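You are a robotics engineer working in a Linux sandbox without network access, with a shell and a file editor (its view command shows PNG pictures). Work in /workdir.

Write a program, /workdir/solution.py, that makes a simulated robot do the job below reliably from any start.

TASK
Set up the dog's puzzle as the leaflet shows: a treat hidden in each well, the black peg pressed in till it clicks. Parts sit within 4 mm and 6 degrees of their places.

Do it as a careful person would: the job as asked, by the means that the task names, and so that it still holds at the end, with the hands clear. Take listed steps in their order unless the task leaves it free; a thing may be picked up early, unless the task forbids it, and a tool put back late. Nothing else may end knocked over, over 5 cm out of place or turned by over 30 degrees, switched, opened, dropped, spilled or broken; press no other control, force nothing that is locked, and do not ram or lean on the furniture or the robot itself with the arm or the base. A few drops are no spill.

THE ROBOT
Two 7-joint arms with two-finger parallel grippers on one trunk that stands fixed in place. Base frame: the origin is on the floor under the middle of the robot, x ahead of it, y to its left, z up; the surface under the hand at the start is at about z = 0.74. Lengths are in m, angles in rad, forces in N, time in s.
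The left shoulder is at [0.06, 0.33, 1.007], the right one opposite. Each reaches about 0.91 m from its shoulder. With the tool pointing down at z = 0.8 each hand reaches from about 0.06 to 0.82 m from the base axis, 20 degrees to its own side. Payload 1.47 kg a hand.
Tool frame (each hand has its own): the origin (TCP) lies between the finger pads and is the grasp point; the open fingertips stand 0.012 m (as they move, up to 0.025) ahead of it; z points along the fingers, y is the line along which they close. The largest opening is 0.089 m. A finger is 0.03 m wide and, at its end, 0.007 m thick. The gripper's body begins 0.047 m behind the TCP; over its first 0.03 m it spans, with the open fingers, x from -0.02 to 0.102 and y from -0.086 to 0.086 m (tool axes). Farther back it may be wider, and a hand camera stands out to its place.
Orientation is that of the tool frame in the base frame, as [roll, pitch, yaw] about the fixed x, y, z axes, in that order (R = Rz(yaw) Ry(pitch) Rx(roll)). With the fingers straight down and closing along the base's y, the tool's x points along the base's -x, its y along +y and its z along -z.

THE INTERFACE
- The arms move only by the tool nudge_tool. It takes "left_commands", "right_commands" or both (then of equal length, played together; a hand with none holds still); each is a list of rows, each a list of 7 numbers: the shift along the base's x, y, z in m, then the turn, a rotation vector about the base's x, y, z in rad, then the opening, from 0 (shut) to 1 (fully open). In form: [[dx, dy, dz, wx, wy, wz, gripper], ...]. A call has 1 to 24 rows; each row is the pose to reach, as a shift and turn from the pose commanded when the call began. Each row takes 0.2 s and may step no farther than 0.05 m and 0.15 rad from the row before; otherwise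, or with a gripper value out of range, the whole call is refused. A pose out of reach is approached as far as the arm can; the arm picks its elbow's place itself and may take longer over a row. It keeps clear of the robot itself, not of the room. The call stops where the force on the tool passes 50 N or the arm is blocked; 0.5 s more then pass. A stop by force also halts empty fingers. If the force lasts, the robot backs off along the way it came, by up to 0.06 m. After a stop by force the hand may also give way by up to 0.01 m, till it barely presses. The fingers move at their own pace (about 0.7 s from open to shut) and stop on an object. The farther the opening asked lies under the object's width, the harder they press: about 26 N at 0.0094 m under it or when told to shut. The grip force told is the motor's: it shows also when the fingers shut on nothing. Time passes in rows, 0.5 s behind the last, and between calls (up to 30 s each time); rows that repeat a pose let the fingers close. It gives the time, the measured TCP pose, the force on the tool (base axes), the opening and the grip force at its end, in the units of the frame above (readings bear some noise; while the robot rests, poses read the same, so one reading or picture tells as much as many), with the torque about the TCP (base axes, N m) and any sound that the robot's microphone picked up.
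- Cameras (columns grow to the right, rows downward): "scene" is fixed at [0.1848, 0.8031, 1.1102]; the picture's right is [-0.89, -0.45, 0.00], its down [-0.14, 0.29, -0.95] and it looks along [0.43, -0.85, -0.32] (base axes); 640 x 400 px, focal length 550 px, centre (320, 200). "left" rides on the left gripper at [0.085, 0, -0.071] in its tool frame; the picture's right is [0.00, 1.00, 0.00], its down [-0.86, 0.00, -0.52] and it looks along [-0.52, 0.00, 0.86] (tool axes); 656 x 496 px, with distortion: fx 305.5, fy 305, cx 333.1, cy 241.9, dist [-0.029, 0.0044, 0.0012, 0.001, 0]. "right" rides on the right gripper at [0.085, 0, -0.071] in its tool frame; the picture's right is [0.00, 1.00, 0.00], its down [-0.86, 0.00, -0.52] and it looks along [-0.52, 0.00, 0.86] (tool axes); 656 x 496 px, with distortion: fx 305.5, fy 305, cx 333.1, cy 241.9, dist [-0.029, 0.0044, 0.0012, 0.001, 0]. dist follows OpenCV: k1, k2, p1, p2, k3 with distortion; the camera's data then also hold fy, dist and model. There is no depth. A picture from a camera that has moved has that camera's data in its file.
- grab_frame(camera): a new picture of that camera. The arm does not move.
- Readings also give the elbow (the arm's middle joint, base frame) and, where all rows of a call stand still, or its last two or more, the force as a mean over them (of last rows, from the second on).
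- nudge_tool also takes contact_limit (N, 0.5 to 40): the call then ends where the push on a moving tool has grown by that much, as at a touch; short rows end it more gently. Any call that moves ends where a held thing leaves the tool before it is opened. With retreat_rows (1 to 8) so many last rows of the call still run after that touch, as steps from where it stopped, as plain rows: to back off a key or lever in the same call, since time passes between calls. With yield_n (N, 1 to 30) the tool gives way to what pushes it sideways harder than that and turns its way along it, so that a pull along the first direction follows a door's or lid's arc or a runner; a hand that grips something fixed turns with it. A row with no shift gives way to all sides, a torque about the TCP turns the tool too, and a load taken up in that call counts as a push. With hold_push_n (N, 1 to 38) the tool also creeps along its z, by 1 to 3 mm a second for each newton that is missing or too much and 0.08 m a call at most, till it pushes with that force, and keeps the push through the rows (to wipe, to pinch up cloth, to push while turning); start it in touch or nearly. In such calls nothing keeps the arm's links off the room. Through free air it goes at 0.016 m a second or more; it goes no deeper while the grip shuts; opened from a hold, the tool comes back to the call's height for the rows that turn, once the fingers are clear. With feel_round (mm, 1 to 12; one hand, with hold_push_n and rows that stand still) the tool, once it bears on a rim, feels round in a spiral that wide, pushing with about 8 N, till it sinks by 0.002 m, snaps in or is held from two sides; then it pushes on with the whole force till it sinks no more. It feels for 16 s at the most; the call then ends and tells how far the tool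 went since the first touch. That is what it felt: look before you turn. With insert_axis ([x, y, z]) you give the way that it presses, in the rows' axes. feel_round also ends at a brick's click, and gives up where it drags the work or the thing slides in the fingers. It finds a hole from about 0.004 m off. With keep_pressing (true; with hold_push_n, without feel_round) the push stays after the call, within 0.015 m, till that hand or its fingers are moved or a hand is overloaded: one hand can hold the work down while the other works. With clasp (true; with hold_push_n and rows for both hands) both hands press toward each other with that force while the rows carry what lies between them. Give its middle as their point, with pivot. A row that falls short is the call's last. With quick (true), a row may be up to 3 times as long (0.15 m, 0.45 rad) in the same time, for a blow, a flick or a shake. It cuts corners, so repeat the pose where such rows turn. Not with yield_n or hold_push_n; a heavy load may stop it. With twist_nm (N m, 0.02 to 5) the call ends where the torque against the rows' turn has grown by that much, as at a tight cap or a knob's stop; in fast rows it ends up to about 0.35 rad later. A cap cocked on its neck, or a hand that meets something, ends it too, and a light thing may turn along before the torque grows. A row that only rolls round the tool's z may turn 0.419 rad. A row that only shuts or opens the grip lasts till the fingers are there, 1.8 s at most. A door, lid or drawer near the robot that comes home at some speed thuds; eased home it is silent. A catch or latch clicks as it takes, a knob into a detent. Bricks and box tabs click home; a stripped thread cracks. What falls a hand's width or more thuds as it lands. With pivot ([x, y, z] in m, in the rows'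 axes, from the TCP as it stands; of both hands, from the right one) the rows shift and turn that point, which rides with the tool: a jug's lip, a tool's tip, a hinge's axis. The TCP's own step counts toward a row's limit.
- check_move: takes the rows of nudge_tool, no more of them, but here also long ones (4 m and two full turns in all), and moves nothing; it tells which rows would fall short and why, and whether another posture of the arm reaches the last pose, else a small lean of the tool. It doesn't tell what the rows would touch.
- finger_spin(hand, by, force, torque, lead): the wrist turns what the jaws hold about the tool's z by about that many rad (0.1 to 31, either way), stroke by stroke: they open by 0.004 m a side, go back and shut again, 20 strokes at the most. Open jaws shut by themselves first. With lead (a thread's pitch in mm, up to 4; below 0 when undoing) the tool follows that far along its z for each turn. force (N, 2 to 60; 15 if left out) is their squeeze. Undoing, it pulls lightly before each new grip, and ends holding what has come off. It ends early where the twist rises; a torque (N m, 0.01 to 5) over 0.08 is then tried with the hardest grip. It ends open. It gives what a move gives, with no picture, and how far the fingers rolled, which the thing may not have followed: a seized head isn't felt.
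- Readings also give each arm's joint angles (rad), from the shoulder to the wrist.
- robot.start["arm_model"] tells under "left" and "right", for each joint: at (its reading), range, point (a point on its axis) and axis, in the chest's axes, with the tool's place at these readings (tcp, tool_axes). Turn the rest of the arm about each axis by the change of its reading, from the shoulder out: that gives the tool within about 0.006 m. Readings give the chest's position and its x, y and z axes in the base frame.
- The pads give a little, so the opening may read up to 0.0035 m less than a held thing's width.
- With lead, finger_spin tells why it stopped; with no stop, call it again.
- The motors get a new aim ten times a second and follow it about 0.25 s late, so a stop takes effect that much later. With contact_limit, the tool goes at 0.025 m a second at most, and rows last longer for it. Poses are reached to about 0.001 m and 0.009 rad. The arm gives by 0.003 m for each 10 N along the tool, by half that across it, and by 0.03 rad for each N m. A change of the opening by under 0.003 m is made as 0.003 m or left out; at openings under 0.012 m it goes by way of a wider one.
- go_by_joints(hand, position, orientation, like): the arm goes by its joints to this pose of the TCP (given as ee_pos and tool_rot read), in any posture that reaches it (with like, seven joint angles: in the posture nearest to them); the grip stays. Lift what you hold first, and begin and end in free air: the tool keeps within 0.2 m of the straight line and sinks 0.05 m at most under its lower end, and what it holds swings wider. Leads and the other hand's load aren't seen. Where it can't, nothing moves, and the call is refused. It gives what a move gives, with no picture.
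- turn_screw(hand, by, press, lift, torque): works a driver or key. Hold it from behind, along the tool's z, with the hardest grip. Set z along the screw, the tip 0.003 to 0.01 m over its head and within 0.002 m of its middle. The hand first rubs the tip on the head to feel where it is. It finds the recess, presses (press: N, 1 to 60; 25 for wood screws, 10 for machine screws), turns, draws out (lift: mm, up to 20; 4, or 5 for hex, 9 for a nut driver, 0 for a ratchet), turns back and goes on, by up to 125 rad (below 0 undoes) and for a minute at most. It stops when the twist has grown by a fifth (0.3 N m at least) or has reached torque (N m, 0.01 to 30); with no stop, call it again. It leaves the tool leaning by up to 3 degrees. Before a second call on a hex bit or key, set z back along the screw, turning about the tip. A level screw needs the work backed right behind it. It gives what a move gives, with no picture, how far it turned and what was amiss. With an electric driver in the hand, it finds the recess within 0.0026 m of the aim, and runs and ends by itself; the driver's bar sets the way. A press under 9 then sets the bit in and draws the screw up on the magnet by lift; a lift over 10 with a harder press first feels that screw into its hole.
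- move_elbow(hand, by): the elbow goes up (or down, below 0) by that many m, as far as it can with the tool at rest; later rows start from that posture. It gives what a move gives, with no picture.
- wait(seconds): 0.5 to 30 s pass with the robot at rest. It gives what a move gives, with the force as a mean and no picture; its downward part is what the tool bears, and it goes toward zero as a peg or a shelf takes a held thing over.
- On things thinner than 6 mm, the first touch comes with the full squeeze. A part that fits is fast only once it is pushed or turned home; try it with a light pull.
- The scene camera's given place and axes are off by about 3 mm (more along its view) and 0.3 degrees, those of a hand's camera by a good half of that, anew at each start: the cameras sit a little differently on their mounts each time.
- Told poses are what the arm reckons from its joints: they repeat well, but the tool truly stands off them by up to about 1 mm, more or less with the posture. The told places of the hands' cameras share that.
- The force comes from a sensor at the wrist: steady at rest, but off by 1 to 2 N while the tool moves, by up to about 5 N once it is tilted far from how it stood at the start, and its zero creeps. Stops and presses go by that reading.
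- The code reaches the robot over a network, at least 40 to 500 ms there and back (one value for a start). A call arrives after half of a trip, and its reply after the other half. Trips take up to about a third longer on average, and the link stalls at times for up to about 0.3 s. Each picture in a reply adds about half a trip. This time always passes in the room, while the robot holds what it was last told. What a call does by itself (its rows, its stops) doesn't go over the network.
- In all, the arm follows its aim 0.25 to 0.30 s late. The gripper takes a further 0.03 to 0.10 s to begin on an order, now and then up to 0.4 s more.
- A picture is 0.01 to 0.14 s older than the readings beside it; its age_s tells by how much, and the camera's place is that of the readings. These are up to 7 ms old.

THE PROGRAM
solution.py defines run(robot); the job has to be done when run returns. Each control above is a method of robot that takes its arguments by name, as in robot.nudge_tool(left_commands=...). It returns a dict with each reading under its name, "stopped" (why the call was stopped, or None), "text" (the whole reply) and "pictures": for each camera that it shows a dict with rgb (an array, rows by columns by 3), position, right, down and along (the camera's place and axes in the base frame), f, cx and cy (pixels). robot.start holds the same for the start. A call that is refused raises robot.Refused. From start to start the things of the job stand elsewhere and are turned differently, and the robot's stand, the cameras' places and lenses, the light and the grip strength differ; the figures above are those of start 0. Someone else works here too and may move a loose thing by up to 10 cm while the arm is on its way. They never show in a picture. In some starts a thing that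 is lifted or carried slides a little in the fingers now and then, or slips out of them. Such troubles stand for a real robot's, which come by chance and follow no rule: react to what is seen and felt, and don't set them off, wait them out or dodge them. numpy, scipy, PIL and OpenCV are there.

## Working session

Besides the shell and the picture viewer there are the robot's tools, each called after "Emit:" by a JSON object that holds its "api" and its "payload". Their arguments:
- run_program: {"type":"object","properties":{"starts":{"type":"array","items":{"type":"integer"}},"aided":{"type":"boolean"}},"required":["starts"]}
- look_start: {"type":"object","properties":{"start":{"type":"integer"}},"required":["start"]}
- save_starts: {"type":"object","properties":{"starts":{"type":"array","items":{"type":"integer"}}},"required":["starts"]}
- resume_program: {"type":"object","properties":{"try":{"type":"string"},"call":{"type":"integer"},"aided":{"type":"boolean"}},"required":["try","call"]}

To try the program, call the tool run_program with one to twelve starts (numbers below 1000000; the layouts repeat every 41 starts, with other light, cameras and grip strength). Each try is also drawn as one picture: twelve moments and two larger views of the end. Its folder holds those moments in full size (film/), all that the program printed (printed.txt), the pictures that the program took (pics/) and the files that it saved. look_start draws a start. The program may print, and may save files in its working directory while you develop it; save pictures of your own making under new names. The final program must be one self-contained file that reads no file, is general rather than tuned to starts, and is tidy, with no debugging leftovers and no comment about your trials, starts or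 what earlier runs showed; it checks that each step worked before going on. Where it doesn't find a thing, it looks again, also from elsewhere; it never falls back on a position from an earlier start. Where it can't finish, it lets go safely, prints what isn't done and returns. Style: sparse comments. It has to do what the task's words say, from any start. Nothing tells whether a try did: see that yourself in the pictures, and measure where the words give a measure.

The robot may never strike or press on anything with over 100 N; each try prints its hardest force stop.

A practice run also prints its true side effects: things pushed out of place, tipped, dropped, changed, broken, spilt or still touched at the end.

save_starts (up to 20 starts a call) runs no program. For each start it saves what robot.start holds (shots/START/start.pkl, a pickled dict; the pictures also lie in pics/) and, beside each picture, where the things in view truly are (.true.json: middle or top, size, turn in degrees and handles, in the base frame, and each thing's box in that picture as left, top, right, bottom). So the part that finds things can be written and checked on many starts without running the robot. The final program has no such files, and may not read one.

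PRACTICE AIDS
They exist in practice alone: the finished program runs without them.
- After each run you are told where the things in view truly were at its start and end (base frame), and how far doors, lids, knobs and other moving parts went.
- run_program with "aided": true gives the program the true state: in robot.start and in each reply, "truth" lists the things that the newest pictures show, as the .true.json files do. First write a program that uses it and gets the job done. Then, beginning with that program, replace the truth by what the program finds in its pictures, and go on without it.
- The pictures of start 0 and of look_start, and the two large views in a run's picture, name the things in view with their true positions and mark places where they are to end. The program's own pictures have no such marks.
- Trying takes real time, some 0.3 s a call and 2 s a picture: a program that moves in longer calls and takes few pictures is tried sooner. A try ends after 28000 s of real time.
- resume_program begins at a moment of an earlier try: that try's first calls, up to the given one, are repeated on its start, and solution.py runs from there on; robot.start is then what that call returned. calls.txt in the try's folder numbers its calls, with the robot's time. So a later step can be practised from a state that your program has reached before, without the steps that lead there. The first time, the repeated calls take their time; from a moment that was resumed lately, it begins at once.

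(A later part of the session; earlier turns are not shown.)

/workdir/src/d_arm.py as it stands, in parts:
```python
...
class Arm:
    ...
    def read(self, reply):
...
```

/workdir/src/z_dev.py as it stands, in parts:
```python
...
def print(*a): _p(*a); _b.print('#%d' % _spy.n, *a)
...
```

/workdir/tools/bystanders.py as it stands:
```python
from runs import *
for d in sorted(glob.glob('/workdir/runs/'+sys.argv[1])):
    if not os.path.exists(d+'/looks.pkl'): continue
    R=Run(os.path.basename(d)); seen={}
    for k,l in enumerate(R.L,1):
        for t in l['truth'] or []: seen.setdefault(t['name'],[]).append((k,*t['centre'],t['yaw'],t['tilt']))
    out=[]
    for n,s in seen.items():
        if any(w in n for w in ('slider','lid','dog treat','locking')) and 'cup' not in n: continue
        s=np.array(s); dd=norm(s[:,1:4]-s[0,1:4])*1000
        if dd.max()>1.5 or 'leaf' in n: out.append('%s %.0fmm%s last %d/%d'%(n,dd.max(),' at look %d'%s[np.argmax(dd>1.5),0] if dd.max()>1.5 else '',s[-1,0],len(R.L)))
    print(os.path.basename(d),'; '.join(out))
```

```bash
cd /workdir/tools; python bystanders.py '032_*'; for s in 206 210 213; do echo == $s; grep -B8 -A12 "Trying again: the fingers" ../runs/032_start$s/log.txt | cut -c1-170; done; cat > endcheck.py <<'E'
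"""feel_round use, peak forces and well scores per run"""
import sys,glob,re,numpy as np
for d in sorted(glob.glob('/workdir/runs/'+sys.argv[1])):
    L=open(d+'/log.txt').read()
    w=re.findall(r'holds_treat (\w+) (\w+) <([\d.]+)>',L)
    print(d[-12:],'feel',L.count("'feel_round'"),'wells',[(x[0][0],x[2]) for x in w],'heard',re.findall(r"'heard': '?\[?'?([\w ]+)",L))
E
python endcheck.py '03[12]_*'
```

```text
032_start205 leaflet 0mm last 64/64
032_start206 leaflet 0mm last 57/62
032_start207 leaflet 0mm last 52/58
032_start208 leaflet 0mm last 62/65
032_start209 leaflet 0mm last 56/61
032_start210 leaflet 0mm last 63/68
032_start211 leaflet 0mm last 59/59
032_start212 leaflet 0mm last 59/61
032_start213 leaflet 0mm last 64/64
032_start214 leaflet 0mm last 56/59
032_start215 leaflet 0mm last 58/58
032_start224 leaflet 0mm last 61/63
== 206
    count_treats ['green'] 5
    plan left treat cost 1.39 [0.66 0.23 0.78 1.65 0.   0.  ]
#43 t95 l take<bring  [659.2 231.3 825.8] F [-0.4, -0.3, -0.6] op 27.2/0  
#44 LOOK 15 left take<bring
    sight True [0.94] treat [658.52 231.14 751.68] yaw 4.6 lean 0.0 | err [-0.48  1.14 -0.32] yaw -86.0 tilt 0
#45 t97 l take<bring  [658.6 231.3 798. ] F [-0.2, 0.1, -0.5] op 27.2/0  
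#46 t99 l take<bring {'contact_limit': 4} [658.6 231.  776.5] F [-0.3, 0.2, -0.1] op 27.2/0  
#47 t101 l grip<take  [658.6 230.7 776.6] F [-0.3, 0.3, -0.1] op 12.3/0  
Trying again: the fingers did not close on the treat
#48 t103 l rise<back_off  [658.3 230.9 860. ] F [-0.4, 0.2, -0.5] op 12.3/0  
#49 t106 l view_of<count_treats  [626.1 196.1 910.9] F [-0.7, 0.3, 0.0] op 88.8/0  
#50 LOOK 16 left view_of<count_treats
    count_treats ['green'] 5
#51 t112 l view_of<examine  [621.8 225.7 861.7] F [0.0, -0.1, -0.2] op 88.8/0  
#52 LOOK 17 left view_of<examine
#53 t116 l view_of<examine  [592.1 253.  861.3] F [-0.6, -0.1, -0.5] op 88.8/0  
#54 LOOK 18 left view_of<examine
#55 t120 l view_of<examine  [627.9 271.2 861.6] F [-0.4, -0.1, -0.8] op 88.8/0  
#56 LOOK 19 left view_of<examine
    examine True [0.92] treat [618.77 249.35 751.3 ] yaw -173.5 lean 0.0 | err [-0.23  0.35 -0.7 ] yaw -84.0 tilt 0
    plan left treat cost 1.04 [0.62 0.25 0.78 0.11 0.   0.  ]
== 210
    examine True [0.91] treat [718.83 215.21 752.42] yaw -162.5 lean 0.0 | err [-1.17 -0.79  0.42] yaw -72.0 tilt 0
    plan left treat cost 0.89 [0.72 0.22 0.78 1.88 0.   0.  ]
#181 t386 l take<bring  [718.6 215.6 826.9] F [0.4, -0.4, -0.3] op 26.5/0  
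#182 LOOK 40 left take<bring
    sight True [0.94] treat [718.89 214.96 752.21] yaw -161.7 lean 0.0 | err [-1.11 -1.04  0.21] yaw -72.0 tilt 0
#183 t388 l take<bring  [718.9 214.9 798.6] F [0.2, -0.3, 0.1] op 26.5/0  
#184 t391 l take<bring {'contact_limit': 4} [719.  214.8 777.1] F [0.4, 0.0, 0.3] op 26.5/0  
#185 t392 l grip<take  [719.  215.1 777.2] F [-0.1, -0.6, -0.1] op 12.5/0  
Trying again: the fingers did not close on the treat
#186 t394 l rise<back_off  [719.1 215.2 860. ] F [0.5, 0.0, 0.0] op 12.5/0  
#187 t398 l view_of<count_treats  [686.3 180.  910.8] F [1.1, 0.0, 0.2] op 88.8/0  
#188 LOOK 41 left view_of<count_treats
    count_treats ['green', 'orange', 'purple'] 3
#189 t403 l view_of<examine  [674.1 178.3 861.5] F [0.4, -0.2, 0.3] op 88.8/0  
#190 LOOK 42 left view_of<examine
#191 t407 l view_of<examine  [646.4 207.5 861.1] F [0.5, -0.3, -0.3] op 88.8/0  
#192 LOOK 43 left view_of<examine
#193 t411 l view_of<examine  [683.3 222.4 862.2] F [-0.2, -0.1, -0.3] op 88.8/0  
#194 LOOK 44 left view_of<examine
    examine True [0.93] treat [672.26 201.67 752.59] yaw -163.2 lean 0.0 | err [-1.74 -0.33  0.59] yaw -73.0 tilt 0
    plan left treat cost 0.68 [0.67 0.2  0.78 0.29 0.   0.  ]
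== 213
    count_treats ['green', 'orange', 'purple', 'red', 'yellow'] 1
    plan left treat cost 0.70 [0.73 0.35 0.78 0.35 0.   0.  ]
#208 t399 l take<bring  [732.6 352.9 826.4] F [-0.4, -1.1, 0.0] op 27.1/0  
#209 LOOK 45 left take<bring
    sight True [0.89] treat [731.1  352.89 751.72] yaw 20.0 lean 0.0 | err [ 1.1  -1.11 -0.28] yaw -70.0 tilt 0
#210 t401 l take<bring  [730.7 352.2 798. ] F [-0.3, -0.7, 0.0] op 27.1/0  
#211 t403 l take<bring {'contact_limit': 4} [731.2 352.6 776.3] F [-0.2, -0.7, 0.1] op 27.1/0  
#212 t404 l grip<take  [731.2 352.7 776.3] F [-0.3, -0.7, 0.1] op 12.4/0  
Trying again: the fingers did not close on the treat
#213 t406 l rise<back_off  [730.9 352.6 859.9] F [-0.4, -0.8, 0.0] op 12.4/0  
#214 t408 l view_of<count_treats  [683.3 351.7 911.7] F [0.3, -0.8, -0.2] op 88.3/0  
#215 LOOK 46 left view_of<count_treats
    count_treats ['green', 'orange', 'purple', 'red', 'yellow'] 1
#216 t412 l view_of<examine  [741.6 267.3 864.2] F [-0.5, -0.8, 0.0] op 88.3/0  
#217 LOOK 47 left view_of<examine
#218 t416 l view_of<examine  [695.4 267.2 853.5] F [-0.3, -0.6, -0.1] op 88.3/0  
#219 LOOK 48 left view_of<examine
#220 t420 l view_of<examine  [751.2 284.7 861.5] F [-0.4, -0.8, -0.1] op 88.3/0  
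#221 LOOK 49 left view_of<examine
    examine True [0.86] treat [743.29 263.24 751.71] yaw -156.3 lean 0.0 | err [ 0.29  0.24 -0.29] yaw -66.0 tilt 0
    plan left treat cost 1.49 [0.74 0.26 0.78 0.41 0.   0.  ]
031_start217 feel 3 wells [('T', '0.52'), ('T', '0.43'), ('T', '0.87'), ('T', '0.84'), ('T', '0.42'), ('T', '0.56')] heard ['snap']
031_start218 feel 3 wells [('T', '0.97'), ('T', '0.83'), ('T', '0.95'), ('T', '0.73'), ('T', '0.90'), ('T', '1.36')] heard ['snap']
031_start219 feel 2 wells [('T', '1.44'), ('T', '0.65'), ('T', '0.92'), ('T', '0.96'), ('T', '0.46'), ('T', '1.03')] heard ['snap']
031_start220 feel 2 wells [('T', '0.46'), ('T', '0.48'), ('T', '0.88'), ('T', '1.43'), ('T', '0.70'), ('T', '0.98')] heard ['snap']
031_start221 feel 3 wells [('T', '0.62'), ('T', '0.40'), ('T', '1.14'), ('T', '0.68'), ('T', '0.37'), ('T', '0.79')] heard ['snap']
031_start222 feel 1 wells [('T', '0.89'), ('T', '0.84'), ('T', '0.60'), ('T', '1.07'), ('T', '0.59'), ('T', '0.93')] heard ['snap']
031_start223 feel 1 wells [('T', '0.45'), ('T', '0.34'), ('T', '0.57'), ('T', '0.82'), ('T', '1.20'), ('T', '1.64')] heard ['snap']
031_start224 feel 1 wells [('T', '0.56'), ('T', '0.35'), ('T', '0.85'), ('T', '1.30'), ('T', '1.66'), ('T', '0.92')] heard ['snap']
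031_start226 feel 1 wells [('T', '0.43'), ('T', '0.44'), ('T', '0.60'), ('T', '0.73'), ('T', '0.37'), ('T', '0.48')] heard ['snap']
031_start227 feel 4 wells [('T', '1.15'), ('T', '0.76'), ('T', '0.83'), ('T', '1.22'), ('T', '0.56'), ('T', '0.77')] heard ['snap']
031_start228 feel 3 wells [('T', '0.75'), ('T', '0.46'), ('T', '0.44'), ('T', '0.94'), ('T', '1.32'), ('T', '0.62')] heard ['snap']
031_start232 feel 1 wells [('T', '1.42'), ('T', '1.39'), ('T', '1.20'), ('T', '1.76'), ('T', '0.64'), ('T', '1.16')] heard ['snap']
032_start205 feel 0 wells [('T', '1.04'), ('T', '0.96'), ('T', '1.06'), ('T', '2.03'), ('T', '0.58'), ('T', '0.68')] heard ['snap']
032_start206 feel 2 wells [('T', '0.56'), ('T', '0.56'), ('T', '0.89'), ('T', '0.80'), ('T', '0.95'), ('T', '1.23')] heard ['snap']
032_start207 feel 1 wells [('T', '0.95'), ('T', '0.65'), ('T', '1.02'), ('T', '1.61'), ('T', '0.41'), ('T', '0.80')] heard ['snap']
032_start208 feel 4 wells [('T', '1.22'), ('T', '0.64'), ('T', '0.84'), ('T', '1.39'), ('T', '0.70'), ('T', '0.77')] heard ['snap']
032_start209 feel 1 wells [('T', '1.27'), ('T', '0.95'), ('T', '1.12'), ('T', '1.94'), ('T', '0.81'), ('T', '0.92')] heard ['snap']
032_start210 feel 3 wells [('T', '0.86'), ('T', '0.45'), ('T', '0.51'), ('T', '1.61'), ('T', '0.98'), ('T', '0.31')] heard ['snap']
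032_start211 feel 3 wells [('T', '1.14'), ('T', '0.66'), ('T', '0.49'), ('T', '1.63'), ('T', '1.62'), ('T', '1.79')] heard ['snap']
032_start212 feel 2 wells [('T', '0.69'), ('T', '0.66'), ('T', '0.53'), ('T', '1.19'), ('T', '0.48'), ('T', '0.87')] heard ['snap']
032_start213 feel 2 wells [('T', '1.44'), ('T', '1.14'), ('T', '0.81'), ('T', '1.31'), ('T', '0.92'), ('T', '0.66')] heard ['snap']
032_start214 feel 2 wells [('T', '1.04'), ('T', '0.81'), ('T', '0.91'), ('T', '0.81'), ('T', '0.76'), ('T', '0.31')] heard ['snap']
032_start215 feel 2 wells [('T', '1.18'), ('T', '1.13'), ('T', '0.58'), ('T', '1.79'), ('T', '0.67'), ('T', '0.81')] heard ['snap']
032_start224 feel 2 wells [('T', '0.73'), ('T', '0.55'), ('T', '1.03'), ('T', '1.36'), ('T', '1.78'), ('T', '0.97')] heard ['snap']
```

```bash
cd /workdir/tools; cat build.sh; ./build.sh final; cd ..; wc solution.py; awk 'length>120' solution.py | wc -l; python -m pyflakes solution.py 2>&1 | head; ls
```

```text
#!/bin/bash
cd /workdir
if [ "$1" = final ]; then cat src/[a-y]_*.py > solution.py; else cat src/[a-z]_*.py > solution.py; fi
python -m py_compile solution.py && wc -l solution.py; rm -rf __pycache__
1823 solution.py
 1823 10975 89884 solution.py
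0
python3.13: No module named pyflakes
old
pics
runs
shots
solution.py
src
start0
tools
view
```

```bash
cd /workdir; sed -n 1,520p solution.py
```

```text
"""Sets up the dog puzzle in the leaflet's order: treats, sliders, peg, treats, lids."""
import copy

import cv2
import numpy as np
from scipy.ndimage import gaussian_filter
from scipy.spatial import Delaunay
from scipy.spatial.transform import Rotation

MM = 0.001
PI = np.pi
UP = np.array([0.0, 0.0, 1.0])
TABLE_Z = 0.74
CAMERA = np.array([0.085, 0.0, -0.071])
CAMERA_PITCH = 0.544


class Trouble(Exception):
    """A step did not work out."""


# ---------------------------------------------------------------- geometry

def frame(p=(0, 0, 0), w=(0, 0, 0)):
    T = np.eye(4)
    T[:3, :3] = cv2.Rodrigues(np.array(w, float))[0]
    T[:3, 3] = p
    return T


def apply(T, P):
    return np.asarray(P) @ T[:3, :3].T + T[:3, 3]


def inverse(T):
    return np.linalg.inv(T)


def wrap(angle, period=2 * PI):
    return (angle + period / 2) % period - period / 2


def heading(v):
    return np.arctan2(v[..., 1], v[..., 0])


def norm(v):
    return np.linalg.norm(v, axis=-1)


def lean(T):
    return np.arccos(np.clip(T[2, 2], -1, 1))


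def levelled(T):
    return frame((T[0, 3], T[1, 3], TABLE_Z), UP * heading(T[:3, 0]))


def tool_axes(pose):
    """Axes of a pose (x, y, z, yaw, tilt, roll): the camera faces yaw, the fingers swing to it by tilt."""
    (c, ct, cr), (s, st, sr) = (np.moveaxis(f(pose[..., 3:, None]), -2, 0) for f in (np.cos, np.sin))
    ahead, left = np.concatenate([ct, 0 * ct, st], -1), np.concatenate([-sr * st, -cr, sr * ct], -1)
    return np.stack([c * ahead - s * left, s * ahead + c * left, np.concatenate([cr * st, -sr, -cr * ct], -1)], -2)


def tool_frame(pose):
    T = frame(pose[:3])
    T[:3, :3] = tool_axes(np.asarray(pose))
    return T


# ---------------------------------------------------------------- shapes, as convex pieces given in mm

def lathe(*profile, at=(0, 0), sides=36):
    a = np.arange(sides) * 2 * PI / sides
    return MM * np.vstack([np.c_[at[0] + r * np.cos(a), at[1] + r * np.sin(a), 0 * a + z] for r, z in profile])


def box(xs, ys, zs, cuts=2):
    return MM * np.array([(x, y, z) for x in np.linspace(*xs, cuts) for y in ys for z in zs], float)


def grid(xs, ys, zs, counts):
    axes = [np.linspace(*span, n) for span, n in zip((xs, ys, zs), counts)]
    return MM * np.stack(np.meshgrid(*axes, indexing="ij"), -1).reshape(-1, 3)


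def plate(half_x, half_y, corner, zs):
    a = np.arange(4)[:, None] * PI / 2 + np.linspace(0, PI / 2, 4)
    middles = np.array([(1, 1), (-1, 1), (-1, -1), (1, -1)]) * (half_x - corner, half_y - corner)
    rim = (middles[:, None] + corner * np.stack([np.cos(a), np.sin(a)], -1)).reshape(-1, 2)
    return MM * np.vstack([np.c_[rim, np.full(len(rim), z)] for z in zs])


def fingertip(opening):
    """How far the fingertips stand ahead of the TCP; they swing on 55 mm links."""
    return np.sqrt(0.055 ** 2 - (opening / 2 - 0.009) ** 2) - 0.030


def finger_pieces(opening):
    w, t = opening / 2 / MM, fingertip(opening) / MM
    one = [box((-15, 15), (w, w + 7), (t - 34, t)),
           box((-10, 10), (w + 1, w + 14), (t - 55, t - 13)),
           np.vstack([box((-15, 15), (w + 4, w + 20), (t - 55, t - 39)), box((-15, 15), (10, 28), (-80, -76))]),
           np.vstack([box((-8, 8), (w + 15, w + 38), (t - 60, t - 52)), box((-8, 8), (27, 43), (-95, -85))])]
    return one + [piece * (1, -1, 1) for piece in one]


BOARD_HALF = (0.15, 0.095)
FLOOR = 32
CHANNEL_Y = 45
CHANNEL_WELLS = {"green": (-110, CHANNEL_Y), "orange": (-59, CHANNEL_Y), "purple": (-8, CHANNEL_Y)}
ROUND_WELLS = {"blue": (95, -50), "yellow": (0, -50), "red": (-95, -50)}
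WELLS = {**CHANNEL_WELLS, **ROUND_WELLS}
PEG_HOLE = (27.4, CHANNEL_Y)
PEG_LOOSE, PEG_HOME, PEG_LENGTH = 17, 7, 52
PEG_LEAN = 1.44
DISH_FLOOR = 4
WELL_FLOOR = 7
TREAT_HEIGHT = 16
BAY = (105, CHANNEL_Y)
SLAB = np.vstack([plate(150, 95, 5, (0, FLOOR)), box((-140, 140), (-95, 95), (0, FLOOR), 15)])
RAILS = [box((-147, 145), (3, 16), (FLOOR, 41), 15), box((-147, 145), (74, 87), (FLOOR, 41), 15),
         box((-147, 60), (3, 24), (41, 46), 11), box((-147, 60), (66, 87), (41, 46), 11),
         box((-147, -136.5), (3, 87), (FLOOR, 46))]

SHAPES = {
    "board": [SLAB] + RAILS,
    "slider": [plate(25, 28, 4.5, (0, 7)), lathe((7.7, 7), (7.7, 20)),
               lathe((7.7, 20), (10.4, 24), (10.4, 32), (8.3, 34))],
    "lid": [lathe((16.5, 0), (16.5, 7)), lathe((26, 7), (26, 12)), lathe((8, 12), (8, 25)),
            lathe((8, 25), (10.5, 29), (10.5, 37), (9, 39))],
    "peg": [lathe((5, 0), (6.5, 1.7), (6.5, 37)), lathe((6.5, 36.5), (11.7, 39), (11.7, 50.7), (10.7, 52))],
    "treat": [np.vstack([plate(6.7, 6.7, 0.2, (0, 16)), plate(8, 8, 1.5, (0.5, 15.5)), plate(8.5, 8.5, 2, (2, 14))])],
    "block": [plate(25, 25, 2, (0, 18))],
    "leaflet": [MM * np.array([(0.5 * s, y, 0.87 * s) for s in np.linspace(0, 300, 9) for y in (-210, 210)])],
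}

# Outlines of the board: colour, whether it lies inside (1) or outside (-1), and pieces.
BOARD_OUTLINES = [("timber", 1, SHAPES["board"]), ("brown", 1, RAILS)] + [
    (colour, side, [lathe((r, FLOOR), at=at, sides=60)])
    for colour, at in ROUND_WELLS.items() for side, r in ((1, 34), (-1, 28))]


def ring_pieces(at):
    inner, outer = (lathe((r, FLOOR), at=at, sides=16) for r in (29.5, 34))
    return [np.array([inner[i - 1], inner[i], outer[i], outer[i - 1]]) for i in range(16)]


# Hue and its half range in degrees, least and most saturation.
COLOURS = {"red": (1, 10, 0.38, 2), "orange": (22, 9, 0.66, 2), "yellow": (49, 8, 0.44, 2),
           "green": (124, 36, 0.19, 2), "blue": (221, 20, 0.24, 2), "purple": (278, 34, 0.19, 2),
           "brown": (17, 12, 0.24, 0.72), "timber": (28, 20, 0.19, 0.7)}


class Thing:
    def __init__(self, name, kind, colour):
        self.name, self.kind, self.colour = name, kind, colour
        self.pieces = SHAPES[kind]
        self.outlines = BOARD_OUTLINES if kind == "board" else [(colour, 1, self.pieces)]
        self.points = np.vstack(self.pieces)
        self.middle = (self.points.min(0) + self.points.max(0)) / 2
        self.T, self.score, self.missing, self.grip = None, 0.0, False, None

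    @property
    def centre(self):
        return apply(self.T, self.middle)

    def solid(self, T=None):
        return [apply(self.T if T is None else T, piece) for piece in self.pieces]


# ---------------------------------------------------------------- pictures

def ramp(x, middle, width):
    return np.clip((x - middle) / width + 0.5, 0, 1)


class View:
    """An undistorted picture with the table's grey scaled to 1; the tool is that of a hand's camera."""

    def __init__(self, picture, tool=None, opening=None, mount=(0,) * 6, grey=None):
        self.K = np.array([[picture["f"], 0, picture["cx"]],
                           [0, picture.get("fy", picture["f"]), picture["cy"]], [0, 0, 1]])
        rgb = cv2.undistort(picture["rgb"].astype(np.float32), self.K, np.array(picture.get("dist", [0.0] * 5)))
        self.size = rgb.shape[:2]
        self.tool, self.told = tool, frame(picture["position"])
        self.told[:3, :3] = np.array([picture["right"], picture["down"], picture["along"]]).T
        self.remount(mount)
        self.scale = picture["f"] / (self.T[2, 3] - TABLE_Z)
        self.hidden = self.mask([] if tool is None else [apply(tool, piece) for piece in finger_pieces(opening)], 4)
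        self.hidden[-int(0.1 * self.size[0]):] = True
        self.grey = self.table_grey(rgb) if grey is None else grey
        self.rgb = cv2.GaussianBlur(rgb / self.grey.astype(np.float32), (0, 0), 0.9)
        self.hsv = cv2.cvtColor(self.rgb, cv2.COLOR_RGB2HSV)
        self.wood, self.maps = np.zeros(self.size, bool), {}

    def remount(self, mount):
        self.T = self.told @ frame(mount[:3], mount[3:])
        self.inv = inverse(self.T)

    def without(self, pieces, grow=3):
        """The same picture with the pieces blanked out."""
        view = copy.copy(self)
        view.hidden = self.hidden | self.mask(pieces, grow)
        return view

    def table_grey(self, rgb):
        uv = np.mgrid[4:self.size[1]:6, 4:self.size[0]:6].reshape(2, -1).T
        P = self.on_plane(uv, TABLE_Z)
        uv = uv[(abs(P[:, 0] - 0.53) < 0.3) & (abs(P[:, 1]) < 0.53) & ~self.hidden[uv[:, 1], uv[:, 0]]]
        seen = rgb[uv[:, 1], uv[:, 0]]
        return np.median(seen[np.ptp(seen, axis=1) < 0.3 * seen.max(1)], axis=0)

    def project(self, P, inv=None):
        Q = apply(self.inv if inv is None else inv, P) @ self.K.T
        return Q[..., :2] / np.maximum(Q[..., 2:], 1e-3)

    def rays(self, uv):
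        return (np.c_[np.atleast_2d(uv), np.ones(len(np.atleast_2d(uv)))] @ inverse(self.K).T) @ self.T[:3, :3].T

    def on_plane(self, uv, z):
        d = self.rays(uv)
        return self.T[:3, 3] + d * (z - self.T[2, 3]) / np.minimum(d[:, 2:], -1e-3)

    def hull(self, piece):
        piece = piece[apply(self.inv, piece)[:, 2] > 0.015]
        if len(piece) < 3:
            return piece[:0], np.zeros((0, 2))
        uv = self.project(piece)
        order = cv2.convexHull(uv.astype(np.float32), returnPoints=False).ravel()
        return piece[order], uv[order]

    def mask(self, pieces, grow=0):
        mask = np.zeros(self.size, np.uint8)
        for piece in pieces:
            uv = self.hull(piece)[1]
            if len(uv) > 2:
                corners = np.round(uv * 8).astype(np.int32)
                cv2.fillConvexPoly(mask, corners, 1, cv2.LINE_8, 3)
                if grow:
                    cv2.polylines(mask, [corners], True, 1, 2 * grow, cv2.LINE_8, 3)
        return mask.astype(bool)

    def colour(self, name):
        if name not in self.maps:
            h, s, v = cv2.split(self.hsv)
            if name == "black":         # against the board, only its lack of colour tells it from shadow
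                gloss, body = (np.ones([int(size * self.scale) | 1] * 2) for size in (0.007, 0.035))
                matt = cv2.morphologyEx(v, cv2.MORPH_OPEN, gloss)
                around = cv2.morphologyEx(matt, cv2.MORPH_CLOSE, body) + 0.01
                self.maps[name] = (ramp(-s * v / (v + 0.1), -0.18, 0.12)
                                   * np.where(self.wood, 1, ramp(-matt / around, -0.62, 0.36)))
            elif name == "dark":
                self.maps[name] = ramp(-v, -0.5, 0.5)
            elif name == "paper":
                self.maps[name] = ramp(v, 1.25, 0.4) * ramp(-s, -0.2, 0.1)
            else:
                hue, span, least, most = COLOURS[name]
                if name == "orange":        # gloss pales it, but it stays redder than wood
                    s = np.maximum(s, self.rgb[..., 0] - self.rgb[..., 1] + 0.29)
                self.maps[name] = (ramp(-abs(wrap(h - hue, 360)), -span, 0.5 * span) * ramp(s, least, 0.14)
                                   * ramp(-s, -most, 0.1) * ramp(v, 0.14, 0.1))
        return self.maps[name]

    def sample(self, image, uv):
        flat = np.asarray(uv, np.float32).reshape(-1, uv.shape[-2], 2)
        out = cv2.remap(image.astype(np.float32, copy=False), flat, None, cv2.INTER_LINEAR)
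        return out.reshape(uv.shape[:-1] + image.shape[2:])

    def free(self, uv):
        u, v = np.moveaxis(np.round(uv).astype(int), -1, 0)
        ok = (u > 3) & (v > 3) & (u < self.size[1] - 4) & (v < self.size[0] - 4)
        ok[ok] = ~self.hidden[v[ok], u[ok]]
        return ok

    def outline(self, pieces, spacing):
        """Points on the silhouette of the pieces, and its outward normals in the picture."""
        hulls = [hull for hull in map(self.hull, pieces) if len(hull[0]) > 2]
        sides = []
        for _, uv in hulls:
            edge = np.roll(uv, -1, 0) - uv
            normal = edge[:, ::-1] * (1, -1) / (norm(edge)[:, None] + 1e-9)
            sides.append((normal, (normal * uv).sum(1)))
        points, normals = [np.zeros((0, 3))], [np.zeros((0, 2))]
        for i, (P, _) in enumerate(hulls):
            edge = np.roll(P, -1, 0) - P
            ends = np.cumsum(norm(edge))
            s = np.arange(spacing / 2, ends[-1], spacing)
            k = np.searchsorted(ends, s)
            Q, n = P[k] + edge[k] * (1 - (ends[k] - s) / norm(edge)[k])[:, None], sides[i][0][k]
            beside = self.project(Q) + 1.5 * n
            keep = np.ones(len(Q), bool)
            for j, (normal, offset) in enumerate(sides):
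                if j != i:
                    keep &= (beside @ normal.T - offset).max(1) > 0
            points.append(Q[keep])
            normals.append(n[keep])
        return np.vstack(points), np.vstack(normals)

    def edges(self, thing, T, reach):
        """Rows of model point, normal, matching picture edge and its strength."""
        found = [np.zeros((0, 8))]
        steps = np.arange(-reach - 3, reach + 4)
        spacing = {"board": 2.5, "leaflet": 5}.get(thing.kind, 0.8) * MM
        for colour, side, pieces in thing.outlines:
            P, n = self.outline([apply(T, piece) for piece in pieces], spacing)
            uv = self.project(P)
            keep = self.free(uv)
            P, n, uv = P[keep], n[keep], uv[keep]
            if not len(P):
                continue
            line = uv[:, None] + steps[:, None] * n[:, None]
            inside, rgb = self.sample(self.colour(colour), line), self.sample(self.rgb, line)
            change = rgb[:, 4:-2] - rgb[:, 2:-4]
            slope = norm(change - 0.8 * change.mean(-1, keepdims=True))
            drop = np.maximum(side * (inside[:, :-6] + inside[:, 1:-5] - inside[:, 5:-1] - inside[:, 6:]) / 2, 0)
            if colour == "black":
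                bare = self.sample(self.wood, uv) < 0.5
                slope[bare] = np.maximum(change[bare].mean(-1), 0) / (rgb[bare, 3:-3].mean(-1) + 0.1)
                drop[bare] = np.minimum(2.5 * slope[bare], 1) * ramp(inside[bare, :-6], 0.2, 0.4)
            drop *= self.free(line[:, 3:-3])
            score = slope * drop * np.exp(-0.5 * (steps[3:-3] / reach) ** 2)
            rows, k = np.arange(len(P)), np.clip(score.argmax(1), 1, 2 * reach - 1)
            a, b, c = slope[rows, k - 1], slope[rows, k], slope[rows, k + 1]
            shift = k - reach + np.clip((c - a) / np.maximum(4 * b - 2 * a - 2 * c, 1e-6), -1, 1)
            found.append(np.c_[apply(inverse(T), P), n, uv + shift[:, None] * n, drop[rows, k]])
        return np.vstack(found)

    def misfit(self, edges, T, inv=None):
        return ((self.project(apply(T, edges[:, :3]), inv) - edges[:, 5:7]) * edges[:, 3:5]).sum(1)


def robust_step(residuals, x, spread, weights, scale):
    """Reweighted Gauss-Newton on pixel residuals, with x held near zero by its spread."""
    free = np.flatnonzero(spread)
    r = residuals(x)
    J = np.stack([(residuals(x + 1e-5 * np.eye(len(x))[i]) - r) / 1e-5 for i in free], 1)
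    prior, step = 1 / spread[free] ** 2, np.zeros(len(free))
    for _ in range(3):
        w = 0.25 * weights / (1 + ((r + J @ step) / scale) ** 2)
        step = -np.linalg.solve(J.T @ (J * w[:, None]) + np.diag(prior), J.T @ (w * r) + prior * x[free])
    x = x.copy()
    x[free] += step
    return x


FLAT = (0.02, 0.02, 0.0007, 0, 0, 0.5)
LEVEL = (0.02, 0.02, 0.01, 0, 0, 0.5)
LOOSE = (0.02, 0.02, 0.02, 0.5, 0.5, 0.5)


def fit(thing, T, views, spread=FLAT, reaches=(10, 6, 4, 3), about=None):
    """Refines a pose by its outlines; returns it with the share of them that match."""
    about = frame(apply(T, thing.middle)) if about is None else about
    rest = inverse(about) @ T
    x, spread = np.zeros(6), np.array(spread, float)

    def pose(x):
        return about @ frame(x[:3], x[3:]) @ rest

    def residuals(x):
        return np.concatenate([view.misfit(e, pose(x)) for view, e in zip(views, edges)])

    for reach in reaches:
        edges = [view.edges(thing, pose(x), reach) for view in views]
        weights = np.concatenate([e[:, 7] for e in edges])
        if len(weights) < 12:
            return T, 0.0
        x = robust_step(residuals, x, spread, weights, reach / 4)
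    return pose(x), np.mean((abs(residuals(x)) < 1.5) & (weights > 0.25))


def support(board, T, view):
    """The share of matching edges among those that fix the board along, or across, its length."""
    edges = view.edges(board, T, 3)
    misfit = view.misfit(edges, T)
    good = (abs(misfit) < 2) & (edges[:, 7] > 0.2)
    say = [(view.misfit(edges, T @ frame(step)) - misfit) ** 2 for step in MM * np.eye(3)[:2]]
    return min(weight[good].sum() / (weight.sum() + 10) for weight in say)


def calibrate(board, views):
    """Fits the camera's seat on its mount together with the board; returns the seat and the match."""
    spread = np.array([0.02, 0.02, 0, 0, 0, 0.2, 0.002, 0.002, 0.003, 0.003, 0.003, 0.003])
    x = np.zeros(12)

    def pose(x):
        return levelled(board.T) @ frame(x[:3], x[3:6])

    def residuals(x):
        seat = frame(x[6:9], x[9:])
        return np.concatenate([v.misfit(e, pose(x), inverse(v.told @ seat)) for v, e in zip(views, edges)])

    for reach in (12, 8, 5, 3, 3):
        edges = [view.edges(board, pose(x), reach) for view in views]
        weights = np.concatenate([e[:, 7] for e in edges])
        x = robust_step(residuals, x, spread, 0.2 * weights, reach / 4)
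        for view in views:
            view.remount(x[6:])
    return x[6:], min(np.mean((abs(v.misfit(e, pose(x))) < 1.5) & (e[:, 7] > 0.25)) if len(e) else 0
                      for v, e in zip(views, edges))


# ---------------------------------------------------------------- finding things

def spot_board(view):
    """The board's likeliest pose by its three coloured rings, as (score, pose)."""
    cell = 0.003
    x, y = np.meshgrid(np.arange(0.15, 0.95, cell), np.arange(-0.6, 0.6, cell), indexing="ij")
    uv = view.project(np.stack([x, y, 0 * x + TABLE_Z + FLOOR * MM], -1))
    r = np.hypot(*np.mgrid[-15:16, -15:16]) * cell / MM
    ring, around = abs(r - 31) < 3, (abs(r - 22) < 3) | (abs(r - 40) < 3)
    kernel = (ring / ring.sum() - around / around.sum()).astype(np.float32)
    match = {c: cv2.filter2D(view.sample(view.colour(c) * ~view.hidden, uv), -1, kernel) for c in ROUND_WELLS}
    best, found = 0.0, None
    for yaw in np.radians(np.arange(0, 360, 2.0)):
        turn = frame(w=UP * yaw)[:2, :2]
        total = sum(np.roll(match[c], -np.round(turn @ at * MM / cell).astype(int), (0, 1))
                    for c, at in ROUND_WELLS.items())
        k = np.unravel_index(total.argmax(), total.shape)
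        if total[k] > best:
            best, found = total[k], frame((x[k], y[k], TABLE_Z), UP * yaw)
    return best, found


def spot_leaflet(leaflet, views, overview):
    """Places the leaflet: the white rim of its lower half gives the candidates, and its outline decides."""
    rim = [(6, y, 0, -1) for y in np.linspace(-195, 195, 14)]
    rim += [(s, 202 * k, k, 0) for s in np.linspace(15, 150, 10) for k in (-1, 1)]
    s, y, sideways, upward = np.array(rim).T
    inner = MM * np.c_[0.5 * s, y, 0.87 * s]
    outer = inner + 22 * MM * np.c_[0.5 * upward, sideways, 0.87 * upward]
    feet = np.array([(x, y, TABLE_Z) for x in np.arange(0.7, 1.0, 0.007) for y in np.arange(-0.4, 0.4, 0.01)])
    yaws = np.radians(np.arange(-21, 22, 3.0))
    totals = np.zeros((len(yaws), len(feet)))
    for total, yaw in zip(totals, yaws):
        for view in views + [overview]:
            a, b = (view.project(feet[:, None] + apply(frame(w=UP * yaw), P)) for P in (inner, outer))
            paper = view.colour("paper")
            total += (view.free(a) * view.free(b) * (view.sample(paper, a) - view.sample(paper, b))).sum(1)
    best, spread = 2, (0.02, 0.02, 0, 0, 0, 0.05)
    for _ in range(6):
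        i, k = np.unravel_index(totals.argmax(), totals.shape)
        T, share = fit(leaflet, frame(feet[k], UP * yaws[i]), views + [overview], spread)
        if totals[i, k] * share > best:
            best, leaflet.T = totals[i, k] * share, fit(leaflet, T, views, spread)[0]
        totals[:, norm(feet - feet[k]) < 0.05] = 0


def resting(thing, turn):
    """The thing's pose, so turned, on a level surface at z = 0 with its middle over the origin."""
    T = frame(-apply(turn, thing.middle)) @ turn
    T[2, 3] -= apply(T, thing.points)[:, 2].min()
    return T


def leaning(towards, by):
    return frame(w=UP * towards) @ frame(w=(0, by, 0))


def resting_poses(thing):
    around = np.arange({"peg": 8, "slider": 4, "lid": 1}.get(thing.kind, 2)) * PI / 4
    return [resting(thing, leaning(yaw, PEG_LEAN if thing.kind == "peg" else 0)) for yaw in around]


def overlap(thing, T, views):
    """How well the thing's silhouettes and the patches of its colour there agree, from 0 to 1."""
    common = either = 0
    for view in views:
        inside, near = (view.mask(thing.solid(T), grow) & ~view.hidden for grow in (0, 5))
        colour = view.colour(thing.colour)
        common, either = common + colour[inside].sum(), either + inside.sum() + colour[near & ~inside].sum()
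    return common / max(either, 60)


def in_sight(thing, T, view):
    return view.free(view.project(apply(T, thing.points))).mean()


def patches(view, colour, thinnest):
    """Size and middle, in pixels, of the colour's patches that are at least so thick."""
    mask = ((view.colour(colour) > 0.5) & ~view.hidden).astype(np.uint8)
    mask = cv2.morphologyEx(mask, cv2.MORPH_CLOSE, np.ones((3, 3)))
    thin = int(thinnest * view.scale) | 1
    mask = cv2.morphologyEx(mask, cv2.MORPH_OPEN, cv2.getStructuringElement(cv2.MORPH_ELLIPSE, (thin, thin)))
    _, _, stats, middles = cv2.connectedComponentsWithStats(mask)
    return [(area, uv) for area, uv in zip(stats[1:, 4], middles[1:]) if area >= 25]


def glimpses(thing, view, level, thinnest=0.0):
    """Places, so many mm over the table, where a patch has the thing's colour and size, with its area."""
    lying = resting_poses(thing)[0]
    height = apply(lying, thing.points)[:, 2].mean()
    for area, uv in patches(view, thing.colour, thinnest):
        there = frame(view.on_plane(uv, TABLE_Z + level * MM + height)[0] - height * UP)
        if on_table(there[:3, 3]) and 0.35 < area / max(view.mask(thing.solid(there @ lying)).sum(), 1) < 2.6:
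            yield there, area


def spot(thing, view):
    """Poses at which the picture shows such a thing resting on the table, as (score, pose), best first."""
    found = []
    for there, area in glimpses(thing, view, DISH_FLOOR if thing.kind == "treat" else 0):
        reach = int(np.clip(0.2 * np.sqrt(area), 4, 14))
        score, T = best_fit(thing, [there @ T for T in resting_poses(thing)], [view], FLAT, (reach, reach, 4, 3))
        found.append((score * in_sight(thing, T, view), T))
    return sorted((pair for pair in found if pair[0] > 0.3), key=lambda pair: -pair[0])


def carve(thing, views, near):
    """Likely poses of a thing near a point, however it is turned: they fill what has its colour in all pictures."""
    cells = grid(*[(-90, 90)] * 3, [61] * 3)
    shown = 1.0 * (near[2] + cells[:, 2] > TABLE_Z)
    for view in views:
        uv = view.project(near + cells).reshape(61, -1, 2)
        shown *= np.where(view.free(uv), 0.1 + 0.9 * view.sample(view.colour(thing.colour), uv), 0.5).ravel()
    places = np.argsort(-gaussian_filter(shown.reshape(61, 61, 61), 2).ravel() * (norm(cells) < 0.05))[:400]
    body = grid(*zip(thing.points.min(0) / MM, thing.points.max(0) / MM), [9] * 3)
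    body = body[np.any([Delaunay(piece).find_simplex(body) >= 0 for piece in thing.pieces], 0)]
```

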